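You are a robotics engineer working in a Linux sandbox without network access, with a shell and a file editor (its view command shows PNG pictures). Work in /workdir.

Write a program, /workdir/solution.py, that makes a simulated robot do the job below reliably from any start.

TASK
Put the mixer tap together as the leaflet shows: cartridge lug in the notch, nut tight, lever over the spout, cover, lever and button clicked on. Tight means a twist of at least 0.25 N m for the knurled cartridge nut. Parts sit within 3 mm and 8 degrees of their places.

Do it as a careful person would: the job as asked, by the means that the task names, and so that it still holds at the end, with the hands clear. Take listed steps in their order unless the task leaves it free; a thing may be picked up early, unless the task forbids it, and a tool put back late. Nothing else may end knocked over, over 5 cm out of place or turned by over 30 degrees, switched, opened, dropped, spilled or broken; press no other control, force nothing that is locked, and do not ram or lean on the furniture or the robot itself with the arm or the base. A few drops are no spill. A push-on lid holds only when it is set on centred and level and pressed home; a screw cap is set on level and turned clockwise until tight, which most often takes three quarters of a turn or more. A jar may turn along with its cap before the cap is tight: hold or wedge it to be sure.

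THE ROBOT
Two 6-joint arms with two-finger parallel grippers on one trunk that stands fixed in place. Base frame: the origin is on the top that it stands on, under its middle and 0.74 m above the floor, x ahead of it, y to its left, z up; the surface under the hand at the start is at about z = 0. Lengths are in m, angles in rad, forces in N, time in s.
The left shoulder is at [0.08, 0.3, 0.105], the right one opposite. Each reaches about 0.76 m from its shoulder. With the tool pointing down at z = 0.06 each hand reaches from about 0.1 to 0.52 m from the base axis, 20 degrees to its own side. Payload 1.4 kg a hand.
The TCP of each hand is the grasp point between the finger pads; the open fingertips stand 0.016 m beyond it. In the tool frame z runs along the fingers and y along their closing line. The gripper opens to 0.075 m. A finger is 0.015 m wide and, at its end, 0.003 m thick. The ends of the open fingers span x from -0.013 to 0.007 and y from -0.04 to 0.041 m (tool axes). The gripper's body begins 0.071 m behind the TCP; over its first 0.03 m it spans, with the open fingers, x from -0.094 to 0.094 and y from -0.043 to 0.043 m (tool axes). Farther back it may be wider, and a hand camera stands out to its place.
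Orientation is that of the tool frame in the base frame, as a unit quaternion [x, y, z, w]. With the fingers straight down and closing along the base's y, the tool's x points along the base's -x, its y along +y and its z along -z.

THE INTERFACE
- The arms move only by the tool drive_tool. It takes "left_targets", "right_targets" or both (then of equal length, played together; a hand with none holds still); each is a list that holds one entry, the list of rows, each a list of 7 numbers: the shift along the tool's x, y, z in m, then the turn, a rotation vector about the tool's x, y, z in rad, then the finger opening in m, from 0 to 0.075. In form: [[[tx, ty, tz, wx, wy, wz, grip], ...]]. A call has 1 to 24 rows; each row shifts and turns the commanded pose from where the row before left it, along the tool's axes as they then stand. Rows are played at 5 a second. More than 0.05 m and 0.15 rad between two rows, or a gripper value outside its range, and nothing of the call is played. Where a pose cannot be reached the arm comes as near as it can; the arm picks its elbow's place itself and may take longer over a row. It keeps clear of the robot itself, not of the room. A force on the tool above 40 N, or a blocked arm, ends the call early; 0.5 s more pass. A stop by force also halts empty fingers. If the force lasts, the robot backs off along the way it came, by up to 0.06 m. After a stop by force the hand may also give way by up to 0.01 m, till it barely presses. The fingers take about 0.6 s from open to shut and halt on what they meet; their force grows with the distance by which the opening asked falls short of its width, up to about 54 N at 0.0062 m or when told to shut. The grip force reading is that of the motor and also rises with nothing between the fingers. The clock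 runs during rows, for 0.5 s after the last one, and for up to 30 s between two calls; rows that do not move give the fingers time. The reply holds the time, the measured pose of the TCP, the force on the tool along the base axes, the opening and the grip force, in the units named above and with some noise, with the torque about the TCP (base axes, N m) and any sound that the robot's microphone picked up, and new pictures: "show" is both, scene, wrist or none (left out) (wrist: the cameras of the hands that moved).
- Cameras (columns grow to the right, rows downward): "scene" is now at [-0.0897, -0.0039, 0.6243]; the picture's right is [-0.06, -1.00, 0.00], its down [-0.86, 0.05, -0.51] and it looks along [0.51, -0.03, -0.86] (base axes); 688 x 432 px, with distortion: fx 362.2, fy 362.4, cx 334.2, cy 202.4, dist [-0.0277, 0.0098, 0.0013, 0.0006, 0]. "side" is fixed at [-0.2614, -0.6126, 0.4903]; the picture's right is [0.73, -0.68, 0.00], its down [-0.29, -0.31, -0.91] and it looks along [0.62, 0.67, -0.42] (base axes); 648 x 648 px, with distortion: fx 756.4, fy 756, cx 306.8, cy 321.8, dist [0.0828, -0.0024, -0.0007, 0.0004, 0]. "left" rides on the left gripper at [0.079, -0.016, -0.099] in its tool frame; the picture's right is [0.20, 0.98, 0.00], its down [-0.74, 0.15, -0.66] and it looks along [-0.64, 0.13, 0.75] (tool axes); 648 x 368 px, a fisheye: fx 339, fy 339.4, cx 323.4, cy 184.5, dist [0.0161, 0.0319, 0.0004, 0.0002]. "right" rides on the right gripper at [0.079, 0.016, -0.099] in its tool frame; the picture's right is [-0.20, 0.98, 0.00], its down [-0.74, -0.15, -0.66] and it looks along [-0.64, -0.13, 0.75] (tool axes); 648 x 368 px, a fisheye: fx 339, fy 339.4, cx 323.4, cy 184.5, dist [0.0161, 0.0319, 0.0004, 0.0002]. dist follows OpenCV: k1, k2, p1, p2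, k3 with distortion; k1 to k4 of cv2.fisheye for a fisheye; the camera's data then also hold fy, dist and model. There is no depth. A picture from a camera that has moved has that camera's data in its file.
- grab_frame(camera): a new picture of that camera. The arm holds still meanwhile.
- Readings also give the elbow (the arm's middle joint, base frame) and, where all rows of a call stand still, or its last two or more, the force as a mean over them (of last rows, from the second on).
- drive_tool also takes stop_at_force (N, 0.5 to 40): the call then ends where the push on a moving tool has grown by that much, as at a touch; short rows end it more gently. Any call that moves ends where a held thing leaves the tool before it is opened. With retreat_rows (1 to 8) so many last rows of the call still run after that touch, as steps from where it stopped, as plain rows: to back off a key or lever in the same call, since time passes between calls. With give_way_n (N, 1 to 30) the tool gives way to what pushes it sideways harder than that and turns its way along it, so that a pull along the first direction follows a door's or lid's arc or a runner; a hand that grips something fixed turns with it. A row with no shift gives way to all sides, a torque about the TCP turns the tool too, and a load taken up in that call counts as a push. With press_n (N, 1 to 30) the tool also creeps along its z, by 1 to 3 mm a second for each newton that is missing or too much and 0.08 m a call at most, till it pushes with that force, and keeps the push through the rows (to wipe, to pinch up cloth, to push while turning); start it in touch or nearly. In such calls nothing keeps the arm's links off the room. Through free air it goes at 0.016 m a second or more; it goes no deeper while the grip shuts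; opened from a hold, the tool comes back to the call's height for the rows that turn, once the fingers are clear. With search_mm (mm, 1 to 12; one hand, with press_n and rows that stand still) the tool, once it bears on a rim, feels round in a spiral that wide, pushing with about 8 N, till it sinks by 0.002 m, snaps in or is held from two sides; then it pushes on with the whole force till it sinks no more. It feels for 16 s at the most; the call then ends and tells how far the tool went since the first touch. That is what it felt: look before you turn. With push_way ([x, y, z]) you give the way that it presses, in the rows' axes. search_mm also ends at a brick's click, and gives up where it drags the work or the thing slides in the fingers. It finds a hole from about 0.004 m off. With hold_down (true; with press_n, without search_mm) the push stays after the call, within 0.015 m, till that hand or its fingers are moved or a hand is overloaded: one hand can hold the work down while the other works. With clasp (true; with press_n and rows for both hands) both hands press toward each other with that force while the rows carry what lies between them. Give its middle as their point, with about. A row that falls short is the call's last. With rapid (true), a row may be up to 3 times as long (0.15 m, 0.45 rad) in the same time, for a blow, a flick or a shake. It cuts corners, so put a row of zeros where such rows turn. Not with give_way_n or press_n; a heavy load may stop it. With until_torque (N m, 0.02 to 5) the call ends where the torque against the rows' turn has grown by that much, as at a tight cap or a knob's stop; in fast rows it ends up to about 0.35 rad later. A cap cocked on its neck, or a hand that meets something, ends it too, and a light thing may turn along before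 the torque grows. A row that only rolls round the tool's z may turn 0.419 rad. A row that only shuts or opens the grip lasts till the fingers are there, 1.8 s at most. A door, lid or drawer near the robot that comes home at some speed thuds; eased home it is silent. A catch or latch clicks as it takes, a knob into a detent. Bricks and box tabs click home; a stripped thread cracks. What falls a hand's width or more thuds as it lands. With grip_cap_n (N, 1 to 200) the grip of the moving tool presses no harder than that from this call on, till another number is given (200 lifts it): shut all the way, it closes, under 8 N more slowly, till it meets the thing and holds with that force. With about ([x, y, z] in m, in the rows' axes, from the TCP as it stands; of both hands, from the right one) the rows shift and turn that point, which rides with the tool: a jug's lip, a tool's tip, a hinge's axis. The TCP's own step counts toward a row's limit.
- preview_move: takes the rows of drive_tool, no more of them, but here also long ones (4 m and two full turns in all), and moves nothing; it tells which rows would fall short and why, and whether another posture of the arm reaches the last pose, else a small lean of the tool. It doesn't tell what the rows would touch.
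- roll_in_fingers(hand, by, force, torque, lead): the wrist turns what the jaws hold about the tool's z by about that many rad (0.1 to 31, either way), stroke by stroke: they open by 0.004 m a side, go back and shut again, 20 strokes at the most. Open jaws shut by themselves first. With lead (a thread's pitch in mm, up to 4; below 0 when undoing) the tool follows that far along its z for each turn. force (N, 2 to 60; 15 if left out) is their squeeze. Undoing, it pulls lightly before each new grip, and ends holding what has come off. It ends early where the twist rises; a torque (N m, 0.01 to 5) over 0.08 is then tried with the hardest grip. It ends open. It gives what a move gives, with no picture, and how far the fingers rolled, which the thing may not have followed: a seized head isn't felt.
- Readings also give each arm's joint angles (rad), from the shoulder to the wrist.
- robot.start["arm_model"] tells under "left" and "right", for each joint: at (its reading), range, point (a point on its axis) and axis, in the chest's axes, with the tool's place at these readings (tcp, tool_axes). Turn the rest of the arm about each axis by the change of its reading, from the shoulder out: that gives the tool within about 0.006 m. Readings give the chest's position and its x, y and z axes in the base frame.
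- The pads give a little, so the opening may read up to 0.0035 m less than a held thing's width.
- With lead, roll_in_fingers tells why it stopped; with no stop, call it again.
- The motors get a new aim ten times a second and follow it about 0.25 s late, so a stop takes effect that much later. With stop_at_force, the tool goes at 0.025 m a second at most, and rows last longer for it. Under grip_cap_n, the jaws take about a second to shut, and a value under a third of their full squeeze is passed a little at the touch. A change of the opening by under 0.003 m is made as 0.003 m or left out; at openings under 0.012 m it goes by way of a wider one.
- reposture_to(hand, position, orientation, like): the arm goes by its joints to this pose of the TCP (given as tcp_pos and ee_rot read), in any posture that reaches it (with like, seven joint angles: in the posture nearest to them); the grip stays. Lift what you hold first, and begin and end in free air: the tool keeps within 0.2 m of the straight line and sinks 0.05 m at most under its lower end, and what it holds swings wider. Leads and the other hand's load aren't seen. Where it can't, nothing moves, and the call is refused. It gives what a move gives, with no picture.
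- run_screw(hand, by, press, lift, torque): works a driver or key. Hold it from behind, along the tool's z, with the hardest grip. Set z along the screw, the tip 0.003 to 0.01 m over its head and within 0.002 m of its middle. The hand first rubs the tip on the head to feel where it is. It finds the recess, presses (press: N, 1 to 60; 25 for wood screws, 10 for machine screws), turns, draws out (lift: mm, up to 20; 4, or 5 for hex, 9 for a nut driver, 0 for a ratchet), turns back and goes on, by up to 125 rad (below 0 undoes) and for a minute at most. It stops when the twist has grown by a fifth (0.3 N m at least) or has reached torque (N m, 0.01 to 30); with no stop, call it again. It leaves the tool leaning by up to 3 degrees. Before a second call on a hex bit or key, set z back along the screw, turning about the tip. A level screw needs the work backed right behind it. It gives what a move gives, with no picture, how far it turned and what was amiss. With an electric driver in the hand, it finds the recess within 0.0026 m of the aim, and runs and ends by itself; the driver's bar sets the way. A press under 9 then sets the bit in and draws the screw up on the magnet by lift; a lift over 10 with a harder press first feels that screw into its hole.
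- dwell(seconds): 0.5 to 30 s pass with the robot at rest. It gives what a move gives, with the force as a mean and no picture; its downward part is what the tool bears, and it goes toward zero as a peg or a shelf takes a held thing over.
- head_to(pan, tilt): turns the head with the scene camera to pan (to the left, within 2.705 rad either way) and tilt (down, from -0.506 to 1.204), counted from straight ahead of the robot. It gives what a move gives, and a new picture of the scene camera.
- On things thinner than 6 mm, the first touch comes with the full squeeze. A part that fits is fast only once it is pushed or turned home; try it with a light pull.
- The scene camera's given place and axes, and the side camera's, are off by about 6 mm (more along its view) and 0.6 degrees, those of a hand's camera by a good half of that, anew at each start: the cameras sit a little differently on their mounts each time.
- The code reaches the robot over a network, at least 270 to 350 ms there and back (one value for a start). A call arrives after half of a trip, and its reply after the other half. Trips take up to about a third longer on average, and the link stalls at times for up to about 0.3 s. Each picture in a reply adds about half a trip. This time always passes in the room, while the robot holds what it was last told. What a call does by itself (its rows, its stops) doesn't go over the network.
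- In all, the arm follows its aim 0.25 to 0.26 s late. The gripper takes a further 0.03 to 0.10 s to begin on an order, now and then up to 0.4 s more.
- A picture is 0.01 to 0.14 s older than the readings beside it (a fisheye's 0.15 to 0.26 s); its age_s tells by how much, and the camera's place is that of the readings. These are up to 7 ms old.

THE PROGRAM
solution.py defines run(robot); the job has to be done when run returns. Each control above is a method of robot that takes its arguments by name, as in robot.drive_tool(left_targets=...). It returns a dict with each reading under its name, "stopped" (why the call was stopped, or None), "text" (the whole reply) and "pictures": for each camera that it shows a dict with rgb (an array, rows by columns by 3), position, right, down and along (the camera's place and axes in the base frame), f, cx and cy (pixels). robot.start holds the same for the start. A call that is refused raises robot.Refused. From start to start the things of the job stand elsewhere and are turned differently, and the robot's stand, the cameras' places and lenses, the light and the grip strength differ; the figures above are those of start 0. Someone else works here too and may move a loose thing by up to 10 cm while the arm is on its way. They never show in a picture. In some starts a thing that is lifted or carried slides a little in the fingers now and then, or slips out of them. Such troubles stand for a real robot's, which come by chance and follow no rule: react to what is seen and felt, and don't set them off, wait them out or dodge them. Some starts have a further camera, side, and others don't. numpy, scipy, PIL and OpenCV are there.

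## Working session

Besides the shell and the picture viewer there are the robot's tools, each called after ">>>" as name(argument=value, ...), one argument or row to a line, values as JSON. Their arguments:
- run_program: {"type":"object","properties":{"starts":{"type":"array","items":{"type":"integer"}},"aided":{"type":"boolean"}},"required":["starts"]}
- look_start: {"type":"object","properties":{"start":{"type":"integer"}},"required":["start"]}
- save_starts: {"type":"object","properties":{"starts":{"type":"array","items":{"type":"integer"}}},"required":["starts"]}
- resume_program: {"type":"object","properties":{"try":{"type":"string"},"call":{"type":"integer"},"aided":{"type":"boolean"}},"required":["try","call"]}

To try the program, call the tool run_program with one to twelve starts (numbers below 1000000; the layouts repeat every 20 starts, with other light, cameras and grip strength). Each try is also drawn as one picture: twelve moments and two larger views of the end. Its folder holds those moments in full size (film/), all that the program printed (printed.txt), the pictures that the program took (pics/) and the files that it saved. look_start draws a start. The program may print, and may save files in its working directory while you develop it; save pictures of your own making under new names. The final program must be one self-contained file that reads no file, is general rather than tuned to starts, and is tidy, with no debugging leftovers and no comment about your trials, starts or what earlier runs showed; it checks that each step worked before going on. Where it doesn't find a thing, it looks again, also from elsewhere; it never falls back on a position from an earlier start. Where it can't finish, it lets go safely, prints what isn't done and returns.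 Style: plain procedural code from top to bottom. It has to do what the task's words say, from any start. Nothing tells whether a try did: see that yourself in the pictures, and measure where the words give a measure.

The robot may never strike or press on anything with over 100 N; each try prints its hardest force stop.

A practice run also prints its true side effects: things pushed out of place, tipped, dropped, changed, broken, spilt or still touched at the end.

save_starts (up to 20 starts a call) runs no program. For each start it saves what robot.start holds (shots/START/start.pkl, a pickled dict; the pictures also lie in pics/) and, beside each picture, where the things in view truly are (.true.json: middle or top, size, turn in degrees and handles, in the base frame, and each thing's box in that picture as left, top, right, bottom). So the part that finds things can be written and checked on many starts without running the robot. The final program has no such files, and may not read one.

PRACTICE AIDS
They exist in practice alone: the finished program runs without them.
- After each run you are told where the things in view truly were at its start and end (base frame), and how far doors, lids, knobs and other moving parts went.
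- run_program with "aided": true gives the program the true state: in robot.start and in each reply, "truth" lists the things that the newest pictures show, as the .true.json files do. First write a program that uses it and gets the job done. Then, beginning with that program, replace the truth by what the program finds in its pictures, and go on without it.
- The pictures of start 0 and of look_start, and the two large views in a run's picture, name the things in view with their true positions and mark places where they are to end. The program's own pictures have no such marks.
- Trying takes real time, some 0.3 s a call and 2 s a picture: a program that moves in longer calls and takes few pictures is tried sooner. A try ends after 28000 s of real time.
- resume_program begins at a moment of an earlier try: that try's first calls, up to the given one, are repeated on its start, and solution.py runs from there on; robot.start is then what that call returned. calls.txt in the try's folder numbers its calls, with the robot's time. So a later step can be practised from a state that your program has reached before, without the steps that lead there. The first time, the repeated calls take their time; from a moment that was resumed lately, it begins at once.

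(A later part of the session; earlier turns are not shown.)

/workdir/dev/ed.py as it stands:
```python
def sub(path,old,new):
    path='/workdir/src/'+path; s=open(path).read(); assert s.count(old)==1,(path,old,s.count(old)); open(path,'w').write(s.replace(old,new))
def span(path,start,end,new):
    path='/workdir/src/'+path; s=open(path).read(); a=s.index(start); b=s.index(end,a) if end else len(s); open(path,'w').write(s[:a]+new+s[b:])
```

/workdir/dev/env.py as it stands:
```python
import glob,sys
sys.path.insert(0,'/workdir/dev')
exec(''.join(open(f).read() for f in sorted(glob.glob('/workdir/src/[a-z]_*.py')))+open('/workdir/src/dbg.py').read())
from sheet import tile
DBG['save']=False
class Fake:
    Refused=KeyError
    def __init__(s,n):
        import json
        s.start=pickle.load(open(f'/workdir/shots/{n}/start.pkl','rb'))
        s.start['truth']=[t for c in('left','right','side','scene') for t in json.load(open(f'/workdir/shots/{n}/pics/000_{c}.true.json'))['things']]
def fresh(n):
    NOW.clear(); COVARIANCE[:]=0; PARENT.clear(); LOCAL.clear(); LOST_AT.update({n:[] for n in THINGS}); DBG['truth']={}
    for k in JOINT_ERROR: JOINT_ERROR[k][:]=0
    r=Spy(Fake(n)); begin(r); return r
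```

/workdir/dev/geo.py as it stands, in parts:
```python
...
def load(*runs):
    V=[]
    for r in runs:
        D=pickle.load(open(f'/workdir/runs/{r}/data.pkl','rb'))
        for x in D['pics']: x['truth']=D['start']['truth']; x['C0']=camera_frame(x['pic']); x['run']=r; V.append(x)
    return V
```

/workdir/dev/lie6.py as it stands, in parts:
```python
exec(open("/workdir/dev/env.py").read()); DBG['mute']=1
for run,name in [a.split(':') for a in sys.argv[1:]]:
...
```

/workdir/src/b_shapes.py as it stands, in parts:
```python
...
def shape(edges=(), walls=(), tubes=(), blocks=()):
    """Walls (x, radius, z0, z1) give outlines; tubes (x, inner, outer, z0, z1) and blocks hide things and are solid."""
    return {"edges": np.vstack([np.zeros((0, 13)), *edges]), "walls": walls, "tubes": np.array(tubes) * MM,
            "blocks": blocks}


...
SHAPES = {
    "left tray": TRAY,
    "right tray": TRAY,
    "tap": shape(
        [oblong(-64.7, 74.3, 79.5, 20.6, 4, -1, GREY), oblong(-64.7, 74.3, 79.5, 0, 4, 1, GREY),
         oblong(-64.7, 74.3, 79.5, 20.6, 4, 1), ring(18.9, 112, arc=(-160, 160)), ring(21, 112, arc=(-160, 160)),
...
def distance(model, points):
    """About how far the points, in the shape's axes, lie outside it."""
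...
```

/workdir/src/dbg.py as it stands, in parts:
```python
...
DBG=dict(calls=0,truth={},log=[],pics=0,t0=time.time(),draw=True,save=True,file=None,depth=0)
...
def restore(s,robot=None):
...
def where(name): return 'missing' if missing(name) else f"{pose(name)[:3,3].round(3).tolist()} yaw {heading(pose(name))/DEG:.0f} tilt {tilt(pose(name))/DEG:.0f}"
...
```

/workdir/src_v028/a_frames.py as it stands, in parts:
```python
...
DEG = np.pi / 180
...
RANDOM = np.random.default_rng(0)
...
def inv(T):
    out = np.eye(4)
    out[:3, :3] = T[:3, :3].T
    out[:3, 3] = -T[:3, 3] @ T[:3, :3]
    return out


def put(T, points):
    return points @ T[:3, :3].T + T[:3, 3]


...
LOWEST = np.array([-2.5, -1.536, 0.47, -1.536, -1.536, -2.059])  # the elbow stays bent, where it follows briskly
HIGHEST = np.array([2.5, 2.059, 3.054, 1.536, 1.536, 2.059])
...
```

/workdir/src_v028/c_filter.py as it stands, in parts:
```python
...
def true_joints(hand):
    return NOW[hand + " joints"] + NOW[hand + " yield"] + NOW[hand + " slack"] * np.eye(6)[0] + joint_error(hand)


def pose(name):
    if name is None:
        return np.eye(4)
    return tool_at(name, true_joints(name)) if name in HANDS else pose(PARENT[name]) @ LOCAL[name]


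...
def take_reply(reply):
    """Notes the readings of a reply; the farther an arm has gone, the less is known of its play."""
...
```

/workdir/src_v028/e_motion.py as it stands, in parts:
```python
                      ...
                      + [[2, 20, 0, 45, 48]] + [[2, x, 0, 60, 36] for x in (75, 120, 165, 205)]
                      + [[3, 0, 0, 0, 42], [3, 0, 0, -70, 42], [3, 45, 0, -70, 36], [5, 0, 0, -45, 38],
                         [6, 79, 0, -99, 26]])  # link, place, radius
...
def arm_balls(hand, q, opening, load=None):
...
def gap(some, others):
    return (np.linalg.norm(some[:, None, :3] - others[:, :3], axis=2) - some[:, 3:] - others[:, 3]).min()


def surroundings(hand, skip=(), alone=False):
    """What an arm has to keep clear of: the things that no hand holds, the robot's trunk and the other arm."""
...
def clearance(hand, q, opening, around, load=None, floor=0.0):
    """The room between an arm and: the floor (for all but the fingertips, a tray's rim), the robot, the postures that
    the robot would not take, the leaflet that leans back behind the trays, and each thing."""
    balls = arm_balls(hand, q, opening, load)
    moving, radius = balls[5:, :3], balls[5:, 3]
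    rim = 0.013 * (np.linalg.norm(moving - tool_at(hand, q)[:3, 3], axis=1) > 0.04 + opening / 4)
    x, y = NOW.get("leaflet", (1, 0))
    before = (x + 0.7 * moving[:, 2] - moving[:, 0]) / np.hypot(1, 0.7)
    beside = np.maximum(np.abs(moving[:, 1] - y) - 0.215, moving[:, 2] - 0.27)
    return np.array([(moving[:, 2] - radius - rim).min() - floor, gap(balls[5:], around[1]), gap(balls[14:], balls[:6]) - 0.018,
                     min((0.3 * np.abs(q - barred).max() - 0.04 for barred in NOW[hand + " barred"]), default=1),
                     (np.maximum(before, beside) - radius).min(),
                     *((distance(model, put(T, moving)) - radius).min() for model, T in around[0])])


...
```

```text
c56 found cartridge [0.301, 0.177, 0.005] yaw 89 tilt 0  e[ 1.3  3.3 -0.2] y-0 t0/0
c56 TROUBLE fit_part cartridge the cartridge is not where it was
c72 ! drive_tool heard: thud
c73 LOSE cartridge [0.412, -0.122, 0.134] yaw 90 tilt 1 pic 21
c73 TROUBLE fit_part cartridge dev drop
c74 DROPPED cartridge 0.68 [0.49, -0.006, 0.016] [-0.01, 0.042] tilt 90 yaw -167.0 pics 23 25
c87 found cartridge [0.481, 0.028, 0.021] yaw 107 tilt 88  e[-8.8 33.  31.1] y4 t88/90
c87 LOSE cartridge [0.481, 0.028, 0.021] yaw 107 tilt 88 pic 26
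c87 TROUBLE fit_part cartridge the cartridge is out of reach
c91 found cartridge [0.483, 0.026, 0.02] yaw 119 tilt 89  e[-6.9 30.  29.7] y16 t89/90
c91 LOSE cartridge [0.483, 0.026, 0.02] yaw 119 tilt 89 pic 28
c91 TROUBLE fit_part cartridge the cartridge is out of reach
c95 found cartridge [0.484, 0.025, 0.019] yaw 87 tilt 89  e[-5.7 29.4 29.1] y-16 t89/90
c95 LOSE cartridge [0.484, 0.025, 0.019] yaw 87 tilt 89 pic 30
c95 TROUBLE fit_part cartridge the cartridge is out of reach
c99 found cartridge [0.484, 0.023, 0.021] yaw 44 tilt 88  e[-6.  27.1 30.7] y-59 t88/90
c99 LOSE cartridge [0.484, 0.023, 0.021] yaw 44 tilt 88 pic 32
c99 TROUBLE fit_part cartridge the cartridge is out of reach
c102 found cartridge [0.482, 0.023, 0.02] yaw 113 tilt 89  e[-7.5 27.2 29.8] y10 t89/90
c102 LOSE cartridge [0.482, 0.023, 0.02] yaw 113 tilt 89 pic 34
c102 TROUBLE fit_part cartridge the cartridge is out of reach
c109 found cartridge [0.482, 0.026, 0.02] yaw 119 tilt 89  e[-7.3 31.  30.5] y16 t89/90
c109 LOSE cartridge [0.482, 0.026, 0.02] yaw 119 tilt 89 pic 37
c109 TROUBLE fit_part cartridge the cartridge is out of reach
c136 TROUBLE fit_part cartridge the cartridge is not to be found
c164 TROUBLE fit_part cartridge the cartridge is not to be found
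c173 found cartridge [0.482, 0.024, 0.021] yaw -8 tilt 91  e[-7.2 28.6 30.6] y-111 t91/90
c173 LOSE cartridge [0.482, 0.024, 0.021] yaw -8 tilt 91 pic 60
c173 TROUBLE fit_part cartridge the cartridge is out of reach
c201 TROUBLE fit_part cartridge the cartridge is not to be found
c201 FAILED cartridge the cartridge is not to be found
c201 == end: sim 657s real 767s cpu 158s pics 71

start 10: the program ran to its end; ended at 483 s after 159 calls; force stops 0; side effects: none; picture: runs/029_start10/film.png
truly, at the start (base frame, m): tap body middle [0.391, -0.037, 0.056], turned 104.0 degrees; seal plate middle [0.285, 0.185, 0.011], turned -90.0 degrees; tap cartridge middle [0.36, 0.253, 0.034], turned -180.0 degrees; waste rod middle [0.46, -0.305, 0.053], turned -90.0 degrees; knurled cartridge nut middle [0.45, 0.19, 0.017], turned -90.0 degrees; dome cover middle [0.445, -0.22, 0.024], turned -90.0 degrees; tap lever middle [0.317, -0.225, 0.021], turned -90.0 degrees; lever button middle [0.31, -0.305, 0.011], turned -90.0 degrees; green lever tray middle [0.37, -0.26, 0.02], turned -90.0 degrees; green cartridge tray middle [0.37, 0.22, 0.006], turned -90.0 degrees; mixer tap leaflet middle [0.617, -0.02, 0.133], turned -90.0 degrees; fluted sleeve middle [0.482, 0.529, -0.177], turned -90.0 degrees; blue sleeve tray middle [0.57, 0.484, -0.189], turned -90.0 degrees
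truly, at the end (base frame, m): tap body middle [0.321, 0.018, 0.056], turned 109.0 degrees; seal plate middle [0.299, 0.01, 0.09], turned -138.0 degrees; tap cartridge middle [0.414, 0.159, 0.022], turned -109.0 degrees; waste rod middle [0.46, -0.305, 0.053], turned -90.0 degrees; knurled cartridge nut middle [0.45, 0.19, 0.017], turned -90.0 degrees; dome cover middle [0.445, -0.22, 0.024], turned -90.0 degrees; tap lever middle [0.317, -0.225, 0.021], turned -90.0 degrees; lever button middle [0.31, -0.305, 0.011], turned -90.0 degrees; green lever tray middle [0.37, -0.26, 0.02], turned -90.0 degrees; mixer tap leaflet middle [0.617, -0.02, 0.133], turned -90.0 degrees; green cartridge tray middle [0.37, 0.22, 0.006], turned -90.0 degrees
1 tilt 7 pic 20
c72 TROUBLE fit_part cartridge dev drop
c73 DROPPED cartridge 0.42 [0.414, 0.159, 0.022] [-0.002, 0.046] tilt 90 yaw -109.0 pics 22 24
c75 found cartridge [0.387, 0.171, 0.024] yaw -131 tilt 88  e[-25.5  11.6  25.7] y68 t88/90
c75 LOSE cartridge [0.387, 0.171, 0.024] yaw -131 tilt 88 pic 22
c75 TROUBLE fit_part cartridge the cartridge is out of reach
c78 found cartridge [0.388, 0.171, 0.023] yaw -124 tilt 89  e[-24.5  11.7  25. ] y75 t89/90
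c78 LOSE cartridge [0.388, 0.171, 0.023] yaw -124 tilt 89 pic 24
c78 TROUBLE fit_part cartridge the cartridge is out of reach
c82 found cartridge [0.387, 0.171, 0.023] yaw -144 tilt 87  e[-25.5  11.8  25.2] y55 t87/90
c82 LOSE cartridge [0.387, 0.171, 0.023] yaw -144 tilt 87 pic 26
c82 TROUBLE fit_part cartridge the cartridge is out of reach
c85 found cartridge [0.388, 0.171, 0.024] yaw 162 tilt 88  e[-24.9  11.9  25.6] y1 t88/90
c85 LOSE cartridge [0.388, 0.171, 0.024] yaw 162 tilt 88 pic 28
c85 TROUBLE fit_part cartridge the cartridge is out of reach
c88 found cartridge [0.389, 0.171, 0.024] yaw -156 tilt 87  e[-24.   11.2  25.5] y43 t87/90
c88 LOSE cartridge [0.389, 0.171, 0.024] yaw -156 tilt 87 pic 30
c88 TROUBLE fit_part cartridge the cartridge is out of reach
c92 found cartridge [0.388, 0.171, 0.022] yaw -140 tilt 88  e[-24.5  11.9  24.5] y59 t88/90
c92 LOSE cartridge [0.388, 0.171, 0.022] yaw -140 tilt 88 pic 32
c92 TROUBLE fit_part cartridge the cartridge is out of reach
c95 found cartridge [0.388, 0.171, 0.025] yaw -114 tilt 90  e[-24.6  11.6  26.7] y85 t90/90
c95 LOSE cartridge [0.388, 0.171, 0.025] yaw -114 tilt 90 pic 34
c95 TROUBLE fit_part cartridge the cartridge is out of reach
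c103 found cartridge [0.389, 0.172, 0.025] yaw -173 tilt 87  e[-23.3  12.1  26.6] y26 t87/90
c103 LOSE cartridge [0.389, 0.172, 0.025] yaw -173 tilt 87 pic 38
c103 TROUBLE fit_part cartridge the cartridge is out of reach
c121 found cartridge [0.389, 0.17, 0.025] yaw -159 tilt 89  e[-23.3  10.4  26.5] y40 t89/90
c121 LOSE cartridge [0.389, 0.17, 0.025] yaw -159 tilt 89 pic 45
c121 TROUBLE fit_part cartridge the cartridge is out of reach
c135 found cartridge [0.392, 0.17, 0.019] yaw 154 tilt 87  e[-20.9  10.5  21.1] y-7 t87/90
c135 LOSE cartridge [0.392, 0.17, 0.019] yaw 154 tilt 87 pic 50
c135 TROUBLE fit_part cartridge the cartridge is out of reach
c159 TROUBLE fit_part cartridge the cartridge is not to be found
c159 FAILED cartridge the cartridge is not to be found
c159 == end: sim 482s real 653s cpu 154s pics 61

start 11: the program ran to its end; ended at 497 s after 225 calls; force stops 0; side effects: none; picture: runs/029_start11/film.png
truly, at the start (base frame, m): tap body middle [0.266, -0.013, 0.056], turned -50.0 degrees; seal plate middle [0.185, 0.185, 0.011], turned -90.0 degrees; tap cartridge middle [0.26, 0.253, 0.034], turned -180.0 degrees; waste rod middle [0.36, -0.305, 0.053], turned -90.0 degrees; knurled cartridge nut middle [0.35, 0.19, 0.017], turned -90.0 degrees; dome cover middle [0.345, -0.22, 0.024], turned -90.0 degrees; tap lever middle [0.217, -0.225, 0.021], turned -90.0 degrees; lever button middle [0.21, -0.305, 0.011], turned -90.0 degrees; green lever tray middle [0.27, -0.26, 0.02], turned -90.0 degrees; green cartridge tray middle [0.27, 0.22, 0.006], turned -90.0 degrees; mixer tap leaflet middle [0.517, -0.02, 0.133], turned -90.0 degrees
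truly, at the end (base frame, m): tap body middle [0.266, -0.013, 0.056], turned -50.0 degrees; seal plate middle [0.285, 0.004, 0.09], turned -167.0 degrees; tap cartridge middle [0.286, 0.004, 0.125], turned -50.0 degrees; waste rod middle [0.36, -0.305, 0.053], turned -90.0 degrees; knurled cartridge nut middle [0.284, 0.003, 0.12], turned -2.0 degrees; dome cover middle [0.345, -0.22, 0.024], turned -90.0 degrees; tap lever middle [0.217, -0.225, 0.021], turned -90.0 degrees; lever button middle [0.21, -0.305, 0.011], turned -90.0 degrees; mixer tap leaflet middle [0.517, -0.02, 0.133], turned -90.0 degrees; green cartridge tray middle [0.27, 0.22, 0.006], turned -90.0 degrees; green lever tray middle [0.27, -0.26, 0.02], turned -90.0 degrees
c62 LOSE cartridge [0.289, 0.255, 0.081] yaw 151 tilt 7 pic 19
c62 TROUBLE fit_part cartridge dev drop
c63 DROPPED cartridge 0.43 [0.318, 0.278, 0.022] [-0.004, 0.047] tilt 90 yaw -52.0 pics 21 23
c65 found cartridge [0.295, 0.26, 0.024] yaw -49 tilt 90  e[-22.1 -16.9  27.7] y93 t90/90
c74 BADFIT cartridge  e[-22.3 -16.1  27.4] y-123 t91/90 pic 24
c76 BADFIT cartridge  e[-13.6 -23.5  25.9] y-112 t90/89 pic 25
c84 TROUBLE fit_part cartridge no grip on the cartridge leads to the tap
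c98 BADFIT cartridge  e[-13.9 -23.3  26.6] y-92 t90/90 pic 30
c115 TROUBLE fit_part cartridge no grip on the cartridge leads to the tap
c169 OK cartridge
c183 LOSE nut [0.342, 0.139, 0.113] yaw -123 tilt 13 pic 47
c183 TROUBLE fit_part nut dev drop
c184 DROPPED nut 0.32 [0.347, 0.175, 0.017] [0.005, 0.029] tilt 0 yaw -71.0 pics 49 51
c187 found nut [0.347, 0.178, 0.001] yaw -80 tilt 0  e[ 0.1  2.9 -3.7] t0/0
c225 OK nut
c225 == end: sim 496s real 662s cpu 95s pics 57

start 13: the program ran to its end; ended at 1026 s after 498 calls; force stops 0; side effects: mx nut is still touched; picture: runs/029_start13/film.png
truly, at the start (base frame, m): tap body middle [0.368, 0.007, 0.056], turned -90.0 degrees; seal plate middle [0.285, 0.185, 0.011], turned -90.0 degrees; tap cartridge middle [0.36, 0.253, 0.034], turned -180.0 degrees; waste rod middle [0.46, -0.305, 0.053], turned -90.0 degrees; knurled cartridge nut middle [0.45, 0.19, 0.017], turned -90.0 degrees; dome cover middle [0.445, -0.22, 0.024], turned -90.0 degrees; tap lever middle [0.317, -0.225, 0.021], turned -90.0 degrees; lever button middle [0.31, -0.305, 0.011], turned -90.0 degrees; green lever tray middle [0.37, -0.26, 0.02], turned -90.0 degrees; green cartridge tray middle [0.37, 0.22, 0.006], turned -90.0 degrees; mixer tap leaflet middle [0.617, -0.02, 0.133], turned -90.0 degrees
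truly, at the end (base frame, m): tap body middle [0.368, 0.007, 0.056], turned -90.0 degrees; seal plate middle [0.392, 0.007, 0.09], turned -172.0 degrees; tap cartridge middle [0.394, 0.006, 0.125], turned -90.0 degrees; waste rod middle [0.46, -0.305, 0.053], turned -90.0 degrees; knurled cartridge nut middle [0.392, 0.007, 0.18], turned 40.0 degrees; dome cover middle [0.445, -0.22, 0.024], turned -90.0 degrees; tap lever middle [0.317, -0.225, 0.021], turned -90.0 degrees; lever button middle [0.31, -0.305, 0.011], turned -90.0 degrees; mixer tap leaflet middle [0.617, -0.02, 0.133], turned -90.0 degrees; green cartridge tray middle [0.37, 0.22, 0.006], turned -90.0 degrees; green lever tray middle [0.37, -0.26, 0.02], turned -90.0 degrees
 cartridge leads to the tap
c168 OK cartridge
c179 ! drive_tool heard: thud
c180 LOSE nut [0.447, 0.071, 0.193] yaw -174 tilt 7 pic 42
c180 TROUBLE fit_part nut dev drop
c206 TROUBLE fit_part nut the nut is not to be found
c213 found nut [0.438, 0.035, 0.048] yaw 0 tilt 96 
c213 LOSE nut [0.438, 0.035, 0.048] yaw 0 tilt 96 pic 55
c213 TROUBLE fit_part nut the nut is out of reach
c219 found nut [0.392, 0.007, 0.105] yaw -178 tilt 9 
c228 LOSE nut [0.392, 0.007, 0.105] yaw -178 tilt 9 pic 60
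c228 TROUBLE fit_part nut the fingers missed the nut
c249 found nut [0.446, -0.185, 0.03] yaw 89 tilt 99 
c249 LOSE nut [0.446, -0.185, 0.03] yaw 89 tilt 99 pic 67
c249 TROUBLE fit_part nut the nut is out of reach
c268 found nut [0.415, -0.188, 0.03] yaw 88 tilt 93 
c268 LOSE nut [0.415, -0.188, 0.03] yaw 88 tilt 93 pic 74
c268 TROUBLE fit_part nut the nut is out of reach
c280 found nut [0.444, 0.345, 0.03] yaw -8 tilt 98 
c280 LOSE nut [0.444, 0.345, 0.03] yaw -8 tilt 98 pic 79
c280 TROUBLE fit_part nut the nut is out of reach
c283 found nut [0.476, 0.345, -0.001] yaw -149 tilt 3 
c292 BADFIT nut  e[1.  0.3 0.7] t2/179 pic 84
c292 DROPPED nut 0.53 [0.473, 0.344, 0.05] [0.037, 0.063] tilt 179 yaw 27.0 pics 85 87
c294 BADFIT nut  e[ 0.4  0.1 -0.1] t1/180 pic 85
c300 BADFIT nut  e[ 0.6  0.  -0.3] t0/179 pic 86
c311 BADFIT nut  e[ 1.3 -0.9  0.5] t2/177 pic 87
c327 TROUBLE fit_part nut the nut does not line up
c332 BADFIT nut  e[ 0.3 -0.6 -0.2] t1/179 pic 89
c338 BADFIT nut  e[ 0.4  0.1 -0.4] t0/180 pic 90
c349 BADFIT nut  e[ 1.5 -1.1 -0.6] t1/178 pic 91
c365 TROUBLE fit_part nut the nut does not line up
c370 BADFIT nut  e[ 2.5 -1.  -1.2] t1/178 pic 93
c376 BADFIT nut  e[ 2.5 -0.1 -1. ] t1/178 pic 94
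c394 BADFIT nut  e[ 2.5 -0.2 -1.4] t2/179 pic 95
c410 TROUBLE fit_part nut the nut does not line up
c415 SLID nut [0. 0. 0. 0. 0. 0.] 0.51 pic 97
c415 BADFIT nut  e[ 1.7 -1.1 -2.2] t0/178 pic 97
c421 SLID nut [0. 0. 0. 0. 0. 0.] 0.54 pic 98
c421 BADFIT nut  e[ 1.8 -1.2 -1.7] t0/179 pic 98
c437 SLID nut [0. 0. 0. 0. 0. 0.] 0.54 pic 99
c437 BADFIT nut  e[ 2.2 -2.2 -3. ] t1/179 pic 99
c453 TROUBLE fit_part nut the nut does not line up
c458 SLID nut [ 0.5 -0.5 -3.   0.5  0.7 -0.8] 0.57 pic 101
c458 BADFIT nut  e[ 0.6 -0.8  0.2] t1/179 pic 101
c464 BADFIT nut  e[-0.  -0.9  0.3] t0/179 pic 102
c480 BADFIT nut  e[ 0.7 -0.6 -0.7] t0/180 pic 103
c496 TROUBLE fit_part nut the nut does not line up
c498 FAILED nut the nut does not line up
c498 == end: sim 1026s real 1228s cpu 116s pics 104

start 14: the program ran to its end; ended at 782 s after 295 calls; force stops 0; side effects: mx nut is still touched; picture: runs/029_start14/film.png
truly, at the start (base frame, m): tap body middle [0.256, -0.029, 0.056], turned -115.0 degrees; seal plate middle [0.181, 0.186, 0.011], turned -90.0 degrees; tap cartridge middle [0.256, 0.254, 0.034], turned 180.0 degrees; waste rod middle [0.36, -0.305, 0.053], turned -90.0 degrees; knurled cartridge nut middle [0.346, 0.191, 0.017], turned -90.0 degrees; dome cover middle [0.345, -0.22, 0.024], turned -90.0 degrees; tap lever middle [0.217, -0.225, 0.021], turned -90.0 degrees; lever button middle [0.21, -0.305, 0.011], turned -90.0 degrees; green lever tray middle [0.27, -0.26, 0.02], turned -90.0 degrees; green cartridge tray middle [0.266, 0.221, 0.006], turned -90.0 degrees; mixer tap leaflet middle [0.517, -0.02, 0.133], turned -90.0 degrees
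truly, at the end (base frame, m): tap body middle [0.256, -0.029, 0.056], turned -115.0 degrees; seal plate middle [0.278, -0.039, 0.09], turned -175.0 degrees; tap cartridge middle [0.279, -0.039, 0.125], turned -114.0 degrees; waste rod middle [0.36, -0.305, 0.053], turned -90.0 degrees; knurled cartridge nut middle [0.387, 0.281, 0.071], turned 4.0 degrees; dome cover middle [0.345, -0.22, 0.024], turned -90.0 degrees; tap lever middle [0.217, -0.225, 0.021], turned -90.0 degrees; lever button middle [0.21, -0.305, 0.011], turned -90.0 degrees; green cartridge tray middle [0.266, 0.221, 0.006], turned -90.0 degrees; mixer tap leaflet middle [0.517, -0.02, 0.133], turned -90.0 degrees; green lever tray middle [0.27, -0.26, 0.02], turned -90.0 degrees
part cartridge the cartridge's lug is not to be seen
c155 TROUBLE fit_part cartridge the cartridge's lug is not to be seen
c162 ! drive_tool right hand out of reach, approached as far as the arm can: row 22 (row 22: the arm can't take that pose from this posture; short by 0.008 m and 0.052 rad)
c162 TROUBLE fit_part cartridge the right arm was stopped (out of reach)
c181 TROUBLE fit_part cartridge the cartridge's lug is not to be seen
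c233 OK cartridge
c247 LOSE nut [0.366, 0.056, 0.196] yaw 125 tilt 13 pic 71
c247 TROUBLE fit_part nut dev drop
c248 DROPPED nut 0.35 [0.386, 0.281, 0.03] [-0.005, 0.065] tilt 90 yaw 4.0 pics 73 75
c256 found nut [0.387, 0.291, 0.029] yaw 93 tilt 90  e[ 0.5  9.6 33.9] t90/90
c256 LOSE nut [0.387, 0.291, 0.029] yaw 93 tilt 90 pic 76
c256 TROUBLE fit_part nut the nut is out of reach
c260 found nut [0.384, 0.292, 0.03] yaw -86 tilt 92  e[-1.5 11.4 35.3] t92/90
c260 LOSE nut [0.384, 0.292, 0.03] yaw -86 tilt 92 pic 78
c260 TROUBLE fit_part nut the nut is out of reach
c263 found nut [0.388, 0.265, 0.029] yaw 95 tilt 93  e[  2.  -16.2  34.4] t93/90
c263 LOSE nut [0.388, 0.265, 0.029] yaw 95 tilt 93 pic 80
c263 TROUBLE fit_part nut the nut is out of reach
c266 found nut [0.386, 0.265, 0.03] yaw -86 tilt 89  e[  0.2 -15.5  34.7] t89/90
c266 LOSE nut [0.386, 0.265, 0.03] yaw -86 tilt 89 pic 82
c266 TROUBLE fit_part nut the nut is out of reach
c270 found nut [0.385, 0.294, 0.03] yaw -84 tilt 92  e[-1.1 12.6 35.2] t92/90
c270 LOSE nut [0.385, 0.294, 0.03] yaw -84 tilt 92 pic 84
c270 TROUBLE fit_part nut the nut is out of reach
c274 found nut [0.387, 0.266, 0.03] yaw 100 tilt 90  e[  1.2 -15.1  35.3] t90/90
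c274 LOSE nut [0.387, 0.266, 0.03] yaw 100 tilt 90 pic 86
c274 TROUBLE fit_part nut the nut is out of reach
c278 found nut [0.384, 0.292, 0.031] yaw -86 tilt 91  e[-1.5 11.2 35.5] t91/90
c278 LOSE nut [0.384, 0.292, 0.031] yaw -86 tilt 91 pic 88
c278 TROUBLE fit_part nut the nut is out of reach
c281 found nut [0.387, 0.265, 0.03] yaw -85 tilt 88  e[  1.1 -15.7  35.3] t88/90
c292 SLID nut [-0.8  0.   4.4  0.4  5.5 -0.8] 0.74 pic 93
c292 BADFIT nut  e[  1.8 -16.6  30.2] t94/90 pic 93
c292 TROUBLE fit_part nut there is no place to put the nut down
c293 TROUBLE fit_part nut there is no place to put the nut down
c294 TROUBLE fit_part nut there is no place to put the nut down
c295 TROUBLE fit_part nut there is no place to put the nut down
c295 FAILED nut there is no place to put the nut down
c295 == end: sim 761s real 913s cpu 154s pics 97

start 16: the program ran to its end; ended at 456 s after 212 calls; force stops 0; side effects: none; picture: runs/029_start16/film.png
truly, at the start (base frame, m): tap body middle [0.26, -0.147, 0.056], turned -80.0 degrees; seal plate middle [0.185, 0.085, 0.011], turned -90.0 degrees; tap cartridge middle [0.26, 0.153, 0.034], turned -180.0 degrees; waste rod middle [0.36, -0.405, 0.053], turned -90.0 degrees; knurled cartridge nut middle [0.35, 0.09, 0.017], turned -90.0 degrees; dome cover middle [0.345, -0.32, 0.024], turned -90.0 degrees; tap lever middle [0.217, -0.325, 0.021], turned -90.0 degrees; lever button middle [0.21, -0.405, 0.011], turned -90.0 degrees; green lever tray middle [0.27, -0.36, 0.02], turned -90.0 degrees; mixer tap leaflet middle [0.517, -0.12, 0.133], turned -90.0 degrees; green cartridge tray middle [0.27, 0.12, 0.006], turned -90.0 degrees
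truly, at the end (base frame, m): tap body middle [0.259, -0.147, 0.056], turned -80.0 degrees; seal plate middle [0.283, -0.143, 0.09], turned -80.0 degrees; tap cartridge middle [0.284, -0.143, 0.125], turned -82.0 degrees; waste rod middle [0.36, -0.405, 0.053], turned -90.0 degrees; knurled cartridge nut middle [0.283, -0.143, 0.12], turned -42.0 degrees; dome cover middle [0.345, -0.32, 0.024], turned -90.0 degrees; tap lever middle [0.217, -0.325, 0.021], turned -90.0 degrees; lever button middle [0.21, -0.405, 0.011], turned -90.0 degrees; mixer tap leaflet middle [0.517, -0.12, 0.133], turned -90.0 degrees; green lever tray middle [0.27, -0.36, 0.02], turned -90.0 degrees; green cartridge tray middle [0.27, 0.12, 0.006], turned -90.0 degrees
c63 LOSE cartridge [0.311, 0.138, 0.116] yaw 123 tilt 27 pic 19
c63 TROUBLE fit_part cartridge dev drop
c64 DROPPED cartridge 0.31 [0.285, 0.205, 0.024] [0.002, 0.047] tilt 90 yaw -175.0 pics 21 23
c68 found cartridge [0.288, 0.174, 0.024] yaw 11 tilt 91  e[  3.2 -32.2  21.7] y-84 t91/90
c77 BADFIT cartridge  e[ -0.4 -24.4  24.5] y-109 t89/89 pic 25
c80 SLID cartridge [0. 0. 0. 0. 0. 0.] 0.45 pic 26
c80 BADFIT cartridge  e[ 3.  -1.5 11.7] y153 t0/13 pic 26
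c95 TROUBLE fit_part cartridge no grip on the cartridge leads to the tap
c125 SLID cartridge [ 0.  -0.1 -0.3 -1.2  3.2 -0.3] 0.66 pic 37
c127 BADFIT cartridge  e[ 3.4 -0.8 -0.1] y1 t1/2 pic 38
c131 BADFIT cartridge  e[ 3.2 -1.2  0.5] y0 t0/3 pic 39
c153 OK cartridge
c168 LOSE nut [0.333, -0.046, 0.176] yaw 122 tilt 5 pic 44
c168 TROUBLE fit_part nut dev drop
c169 DROPPED nut 0.42 [0.338, 0.06, 0.017] [0.005, 0.029] tilt 0 yaw -86.0 pics 46 48
c171 found nut [0.341, 0.059, 0.002] yaw -54 tilt 2  e[ 2.7 -0.8 -2.7] t2/0
c212 OK nut
c212 == end: sim 455s real 592s cpu 58s pics 54
```

```bash
cd /workdir
grep -n "^c7[0-9] \|^c8[0-9] \|^c9[0-8] " runs/029_start0/log.txt | cut -c1-200 | head -30; ls runs/029_start0/film; cat > dev/lean1.py <<'EOF'
exec(open("/workdir/dev/env.py").read()); DBG['mute']=1
p=pickle.load(open('/workdir/runs/029_start0/dbg/026.pkl','rb')); restore(p['state'])
L=pickle.load(open('/workdir/runs/029_start0/log.pkl','rb'))
for e in L:
    if 82<=e['call']<=97:
        take_reply(e['r']); q=true_joints('left'); around=surroundings('left',skip=('cartridge',))
        b=arm_balls('left',q,0.024); c=clearance('left',q,0.024,around)
        d=distance(SHAPES['tap'],put(inv(pose('tap')),b[:,:3]))-b[:,3]
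        print(e['call'],(q/DEG).round(0),(c[:6]*1000).round(0),'lowest ball',np.argmin((b[:,2]-b[:,3])[5:])+5,'tap ball',d.argmin(),pose('left')[:3,3].round(3))
print(where('tap'))
EOF
python3 dev/lean1.py
```

```text
66:c71     pic 22 left 0.5s: left tr 0.79/39|right t 0.79/38|tap 0.61/255|cartrid 0.64/114 e[  6.5 -30.4  23.5] y-90 t90/90|nut 0.72/76|cover 0.61/125|lever 0.53/51|button 0.61/13|rod 0.50/68
67:c73     pic 23 left 0.4s: left tr 0.78/38|right t 0.66/19|tap 0.55/221|cartrid 0.63/120 e[  6.2 -30.5  23.5] y-91 t90/90|nut 0.65/32|cover 0.53/107|lever 0.73/31|rod 0.69/64
68:c80     SLID cartridge [-2.4 -0.5  4.7  0.5  1.5  2.2] 0.69 pic 24
69:c80     BADFIT cartridge  e[  4.7 -35.3  23. ] y-95 t89/90 pic 24
70:c80     pic 24 left 0.3s: left tr 0.72/40|right t 0.78/11|tap 0.59/280|nut 0.71/76|lever 0.59/133|button 0.75/12|cartrid 0.69/71 e[  4.7 -35.3  23. ] y-95 t89/90
71:c80   set_down cartridge
72:c82     BADFIT cartridge  e[ 0.7 -1.1 -4. ] y-109 t1/2 pic 25
73:c82     pic 25 left 0.2s: left tr 0.79/61|nut 0.78/76|cartrid 0.57/72 e[ 0.7 -1.1 -4. ] y-109 t1/2
74:c88     ! drive_tool the left forearm leant on something, up to 7 N
75:c89     ! drive_tool the left forearm leant on something, up to 8 N
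76:c90     ! drive_tool the left forearm leant on something, up to 9 N
77:c91     ! drive_tool the left forearm leant on something, up to 9 N
78:c92     ! drive_tool the left forearm leant on something, up to 10 N
79:c93     ! drive_tool the left forearm leant on something, up to 9 N
80:c94     ! drive_tool the left forearm leant on something, up to 11 N
81:c95     ! drive_tool the left forearm leant on something, up to 7 N
82:c96     ! drive_tool the left forearm leant on something, up to 5 N
83:c97     pic 26 left 0.1s: left tr 0.75/63|cartrid 0.62/104 e[ 1.  -1.4  0.1] y-112 t0/0|nut 0.79/76
84:c97   TROUBLE fit_part cartridge no grip on the cartridge leads to the tap
85:c97 back_off left
00_0s.png
01_25s.png
02_66s.png
03_84s.png
04_106s.png
05_127s.png
06_169s.png
07_223s.png
08_276s.png
09_344s.png
10_411s.png
11_484s.pngTraceback (most recent call last):
  File "/workdir/dev/lean1.py", line 6, in <module>
    take_reply(e['r']); q=true_joints('left'); around=surroundings('left',skip=('cartridge',))
    ~~~~~~~~~~^^^^^^^^
  File "<string>", line 450, in take_reply
KeyError: 'left_joint angles'
```

View /workdir/runs/029_start0/film.png

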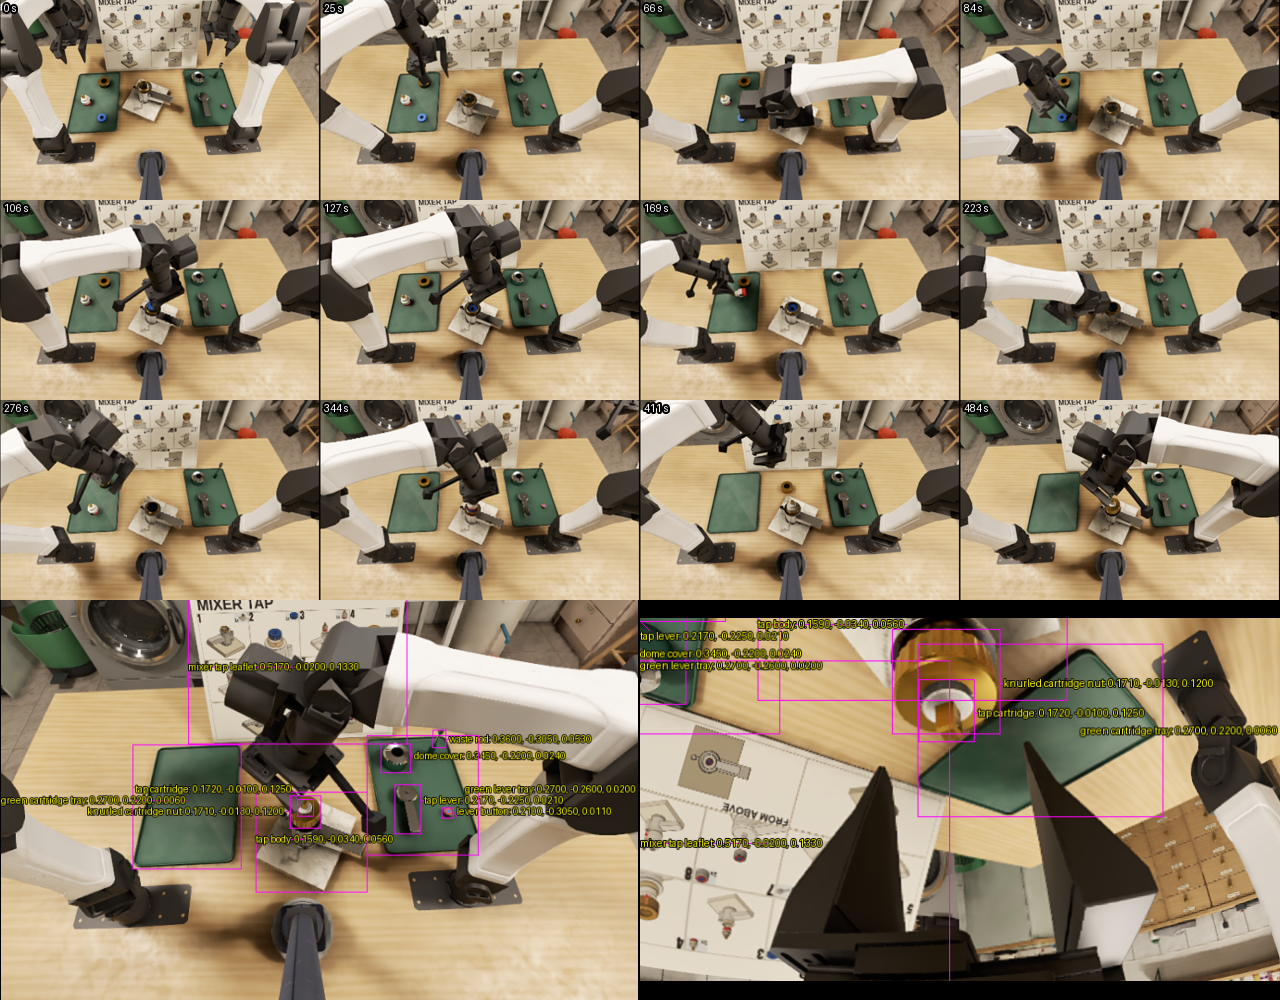

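```bash
cd /workdir; sed -i "s/if 82<=e\['call'\]<=97:/if 82<=e['call']<=97 and 'left_joint angles' in e['r']:/" dev/lean1.py; python3 dev/lean1.py; python3 - <<'EOF'
import cv2
im=cv2.imread('/workdir/runs/029_start0/film/07_223s.png'); print(im.shape); cv2.imwrite('/workdir/pics/m.png',cv2.resize(im,None,fx=1200/im.shape[1],fy=1200/im.shape[1]))
EOF
```

```text
83 [-71.   5. 127.  80.  31. -39.] [  55.   47.   49. 1000.  200.   31.] lowest ball 41 tap ball 14 [0.21 0.21 0.1 ]
84 [-71.   5. 127.  80.  31. -38.] [  55.   47.   49. 1000.  200.   31.] lowest ball 41 tap ball 14 [0.21 0.21 0.1 ]
85 [-71.   5. 127.  80.  31. -38.] [  55.   47.   49. 1000.  200.   31.] lowest ball 41 tap ball 14 [0.21 0.21 0.1 ]
86 [-71.   5. 127.  80.  31. -38.] [  55.   48.   49. 1000.  200.   31.] lowest ball 41 tap ball 14 [0.21 0.21 0.1 ]
87 [-71.   5. 127.  80.  31. -38.] [  55.   48.   49. 1000.  200.   31.] lowest ball 41 tap ball 14 [0.21 0.21 0.1 ]
88 [-71.   9. 131.  72.  31. -38.] [  23.   39.   50. 1000.  181.   12.] lowest ball 41 tap ball 14 [0.21 0.21 0.06]
89 [-71.   9. 131.  72.  31. -38.] [  23.   39.   50. 1000.  181.   12.] lowest ball 41 tap ball 14 [0.21 0.21 0.06]
90 [-71.   9. 131.  72.  31. -38.] [  23.   39.   50. 1000.  181.   12.] lowest ball 41 tap ball 14 [0.21 0.21 0.06]
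91 [-71.   9. 131.  72.  31. -38.] [  23.   39.   50. 1000.  181.   12.] lowest ball 41 tap ball 14 [0.21 0.21 0.06]
92 [-71.   9. 131.  72.  31. -38.] [  23.   39.   50. 1000.  181.   12.] lowest ball 41 tap ball 14 [0.21 0.21 0.06]
93 [-71.   9. 131.  72.  31. -38.] [  22.   38.   50. 1000.  181.   12.] lowest ball 41 tap ball 14 [0.21 0.21 0.06]
94 [-71.   9. 131.  72.  31. -38.] [  22.   38.   50. 1000.  181.   12.] lowest ball 41 tap ball 14 [0.21 0.21 0.06]
95 [-71.   9. 131.  72.  31. -38.] [  22.   38.   50. 1000.  181.   12.] lowest ball 41 tap ball 14 [0.21 0.21 0.06]
96 [-71.   4. 126.  82.  31. -38.] [  65.   51.   49. 1000.  206.   36.] lowest ball 41 tap ball 18 [0.21 0.21 0.1 ]
[0.171, -0.014, -0.0] yaw -119 tilt 0
(400, 640, 3)
```

View /workdir/pics/m.png

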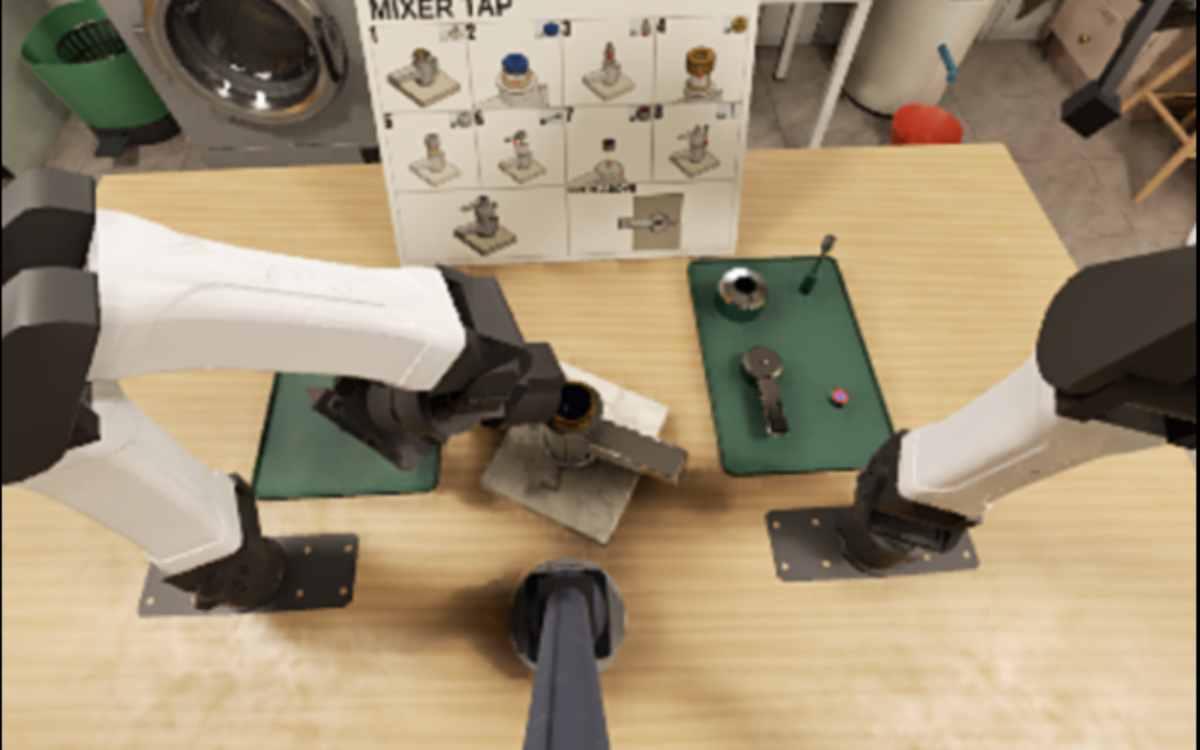

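```bash
cd /workdir; cat dev/plan1.py; cat > /tmp/t.py <<'EOF'
exec(open("/workdir/dev/env.py").read()); DBG['mute']=1
r=fresh(0); n=m=0
for q in RANDOM.uniform(LOWEST,HIGHEST,(6000,6)):
    b=arm_balls('left',q,0.05); a=gap(b[14:15],b[:6])-0.018; c=gap(b[15:],b[:6])-0.018
    n+=c>0.005; m+=(c>0.005)&(a<0.005)
print(n,m)
EOF
python3 /tmp/t.py; (python3 dev/plan1.py 0,1,2,3,4,5,6,7,8,9 > /tmp/p0a.txt & python3 dev/plan1.py 10,11,12,13,14,15,16,17,18,19 > /tmp/p0b.txt; wait); cat /tmp/p0a.txt /tmp/p0b.txt | cut -c1-200
```

```text
exec(open("/workdir/dev/env.py").read())
def desc(name,place,hand,grip):
    T=place@grip; return f"{hand[0]}{np.arccos(-T[2,2])/DEG:.0f}"
for n in map(int,sys.argv[1].split(',')):
    r=fresh(n); from_truth(r); t=time.time(); line=f'{n}: '
    for h in HANDS: NOW[h+' joints']=PARKED[h].copy()
    for name in PARTS:
        w,hand,grip=choose_grip(name,pose(name),goals_on_tap(name))
        if hand is None:
            S=stopovers(name); w2,hand,grip=choose_grip(name,pose(name),S); line+=f'[stop {len(S)} {w2:.2f} '
            c,goal=best_goal(hand,name,grip,S,surroundings(hand,skip=(name,),alone=True)); line+=f'{desc(name,pose(name),hand,grip)} to {goal[:2,3]} {heading(goal)/DEG:.0f}] '
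            believe(name,None,goal,0); w,hand,grip=choose_grip(name,pose(name),goals_on_tap(name))
        line+=f'{name[:3]} {desc(name,pose(name),hand,grip)} {w:.2f} | '
        if name=="rod":
            c,goal=best_goal(hand,name,grip,goals_on_tap(name),surroundings(hand,skip=(name,),alone=True)); x,y,_=(inv(pose("tap")@seat(name,0))@goal@grip@LOCAL[hand+" camera"])[:3,3]; line+=f"bearing {np.arctan2(y,x)/DEG:.0f} ease {c:.2f} "
        believe(name,'tap',seat(name,SEAT[name]),0)
        if name=='nut':
            NOW['nut turned']=0; o=longest_stroke(); line+=f'stroke {o[0][0]}{o[1]/DEG:.0f} {(o[2]-o[3])/DEG:.0f} | '
    print(line,f'{time.time()-t:.0f}s',flush=True)
5389 3
0: sea l10 1.62 | car l20 1.36 | nut l20 2.09 | stroke l15 180 | cov r20 1.35 | lev r25 2.48 | but r25 1.63 | rod r25 2.49 | bearing -8 ease 1.30  5s
1: sea l10 1.62 | car l20 1.71 | nut l25 2.06 | stroke l15 180 | cov r15 1.42 | lev l35 2.05 | but r25 1.63 | rod r25 2.27 | bearing 1 ease 1.08  4s
2: sea l10 1.61 | car l30 1.86 | nut l25 2.06 | stroke l15 160 | cov r20 1.35 | lev r25 2.49 | but r25 1.63 | rod r25 2.24 | bearing 2 ease 1.04  4s
3: sea l10 1.61 | car l20 2.58 | nut l25 2.05 | stroke r15 190 | cov r15 1.44 | [stop 13 2.76 r10 to [ 0.3  -0.23] -90] lev r25 2.49 | but r20 1.64 | rod r25 2.49 | bearing -178 ease 1.29  10s
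4: sea l25 1.54 | car l40 2.23 | nut l30 1.92 | stroke r20 130 | cov r25 1.27 | lev r30 2.41 | but r25 1.59 | rod r30 1.91 | bearing 3 ease 0.80  4s
5: sea l20 1.58 | car l25 2.49 | nut l25 2.03 | stroke r15 135 | cov r20 1.35 | [stop 14 2.76 r10 to [ 0.37 -0.23] -90] lev r35 2.22 | but r25 1.61 | rod r35 2.26 | bearing -158 ease 1.24  9s
6: sea l10 1.57 | car l20 2.58 | nut l20 2.09 | stroke l15 185 | cov r15 1.44 | lev l35 1.11 | but r25 1.63 | rod r20 2.55 | bearing 172 ease 1.27  4s
7: sea r10 1.61 | car r30 2.41 | nut r30 1.97 | stroke r15 165 | cov r20 1.35 | [stop 12 2.76 r10 to [ 0.4  -0.33] 90] lev r30 2.37 | but r25 1.63 | rod r35 2.27 | bearing 142 ease 1.25  8s
8: sea l10 1.57 | car l25 2.13 | nut l20 2.10 | stroke l15 190 | cov r20 1.35 | lev l25 2.49 | but r25 1.62 | rod r25 1.77 | bearing 22 ease 0.58  4s
9: sea l10 1.60 | car l20 2.52 | nut l25 2.06 | stroke r15 195 | cov r15 1.44 | lev l35 2.05 | but r20 1.64 | rod r35 2.32 | bearing 152 ease 1.30  4s
10: sea l20 1.55 | car l25 2.45 | nut l30 1.97 | stroke r15 145 | cov r20 1.35 | [stop 14 2.76 r10 to [ 0.4  -0.23] -90] lev r25 2.49 | but r25 1.62 | rod r25 2.49 | bearing 172 ease 1.30  8s
11: sea l10 1.61 | car l20 1.18 | nut l25 2.00 | stroke l15 165 | cov r20 1.35 | lev r30 2.31 | but r25 1.63 | rod r25 2.49 | bearing -8 ease 1.30  4s
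12: sea l15 1.59 | car l25 2.49 | nut l25 2.06 | stroke r15 185 | cov r15 1.44 | [stop 18 2.76 r10 to [ 0.3  -0.23] 150] lev l40 2.23 | but r20 1.63 | rod r25 2.49 | bearing 162 ease 1.30  9s
13: sea l20 1.57 | car l30 2.38 | nut l25 2.00 | stroke l25 130 | cov r25 1.26 | lev r30 2.41 | but r30 1.59 | rod r30 1.69 | bearing 3 ease 0.58  4s
14: sea l15 1.59 | car l30 2.41 | nut l25 2.06 | stroke r15 185 | cov r15 1.44 | lev l35 2.05 | but r20 1.63 | rod r25 1.92 | bearing 11 ease 0.73  5s
15: sea l15 1.58 | car l30 1.71 | nut l25 2.02 | stroke r15 170 | cov r20 1.35 | lev l35 2.05 | but r25 1.63 | rod r25 2.27 | bearing 2 ease 1.08  4s
16: sea r10 1.63 | car l45 2.04 | nut r20 2.11 | stroke r15 200 | cov r15 1.44 | lev r20 2.35 | but r20 1.64 | rod r20 2.53 | bearing 1 ease 1.25  4s
17: sea r15 1.60 | car l30 2.41 | nut l25 2.01 | stroke r15 160 | cov r20 1.35 | lev r25 2.48 | but r25 1.63 | rod r30 2.10 | bearing -8 ease 0.99  4s
18: sea l10 1.61 | car l20 1.27 | nut l25 2.01 | stroke r15 180 | cov r15 1.44 | lev r40 2.00 | but r25 1.63 | rod r25 2.49 | bearing -9 ease 1.30  4s
19: sea l15 1.58 | car l35 2.32 | nut l25 2.05 | stroke l15 130 | cov r20 1.35 | lev r30 2.37 | but r25 1.61 | rod r25 1.76 | bearing -38 ease 0.56  4s
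```

```bash
cd /workdir; cat > /tmp/e.py <<'EOF'
exec(open('/workdir/dev/ed.py').read())
sub('e_motion.py','[3, 45, 0, -70, 36]','[3, 48, 0, -70, 50]')
sub('e_motion.py','gap(balls[14:], balls[:6])','gap(balls[15:], balls[:6])')
EOF
python3 /tmp/e.py; (python3 dev/plan1.py 0,1,2,3,4,5,6,7,8,9 > /tmp/p1a.txt & python3 dev/plan1.py 10,11,12,13,14,15,16,17,18,19 > /tmp/p1b.txt; wait); diff <(cat /tmp/p0a.txt /tmp/p0b.txt | sed 's/ [0-9]*s$//') <(cat /tmp/p1a.txt /tmp/p1b.txt | sed 's/ [0-9]*s$//') | grep '^>' | cut -c1-200; ./build.sh
```

```text
(no output)
```

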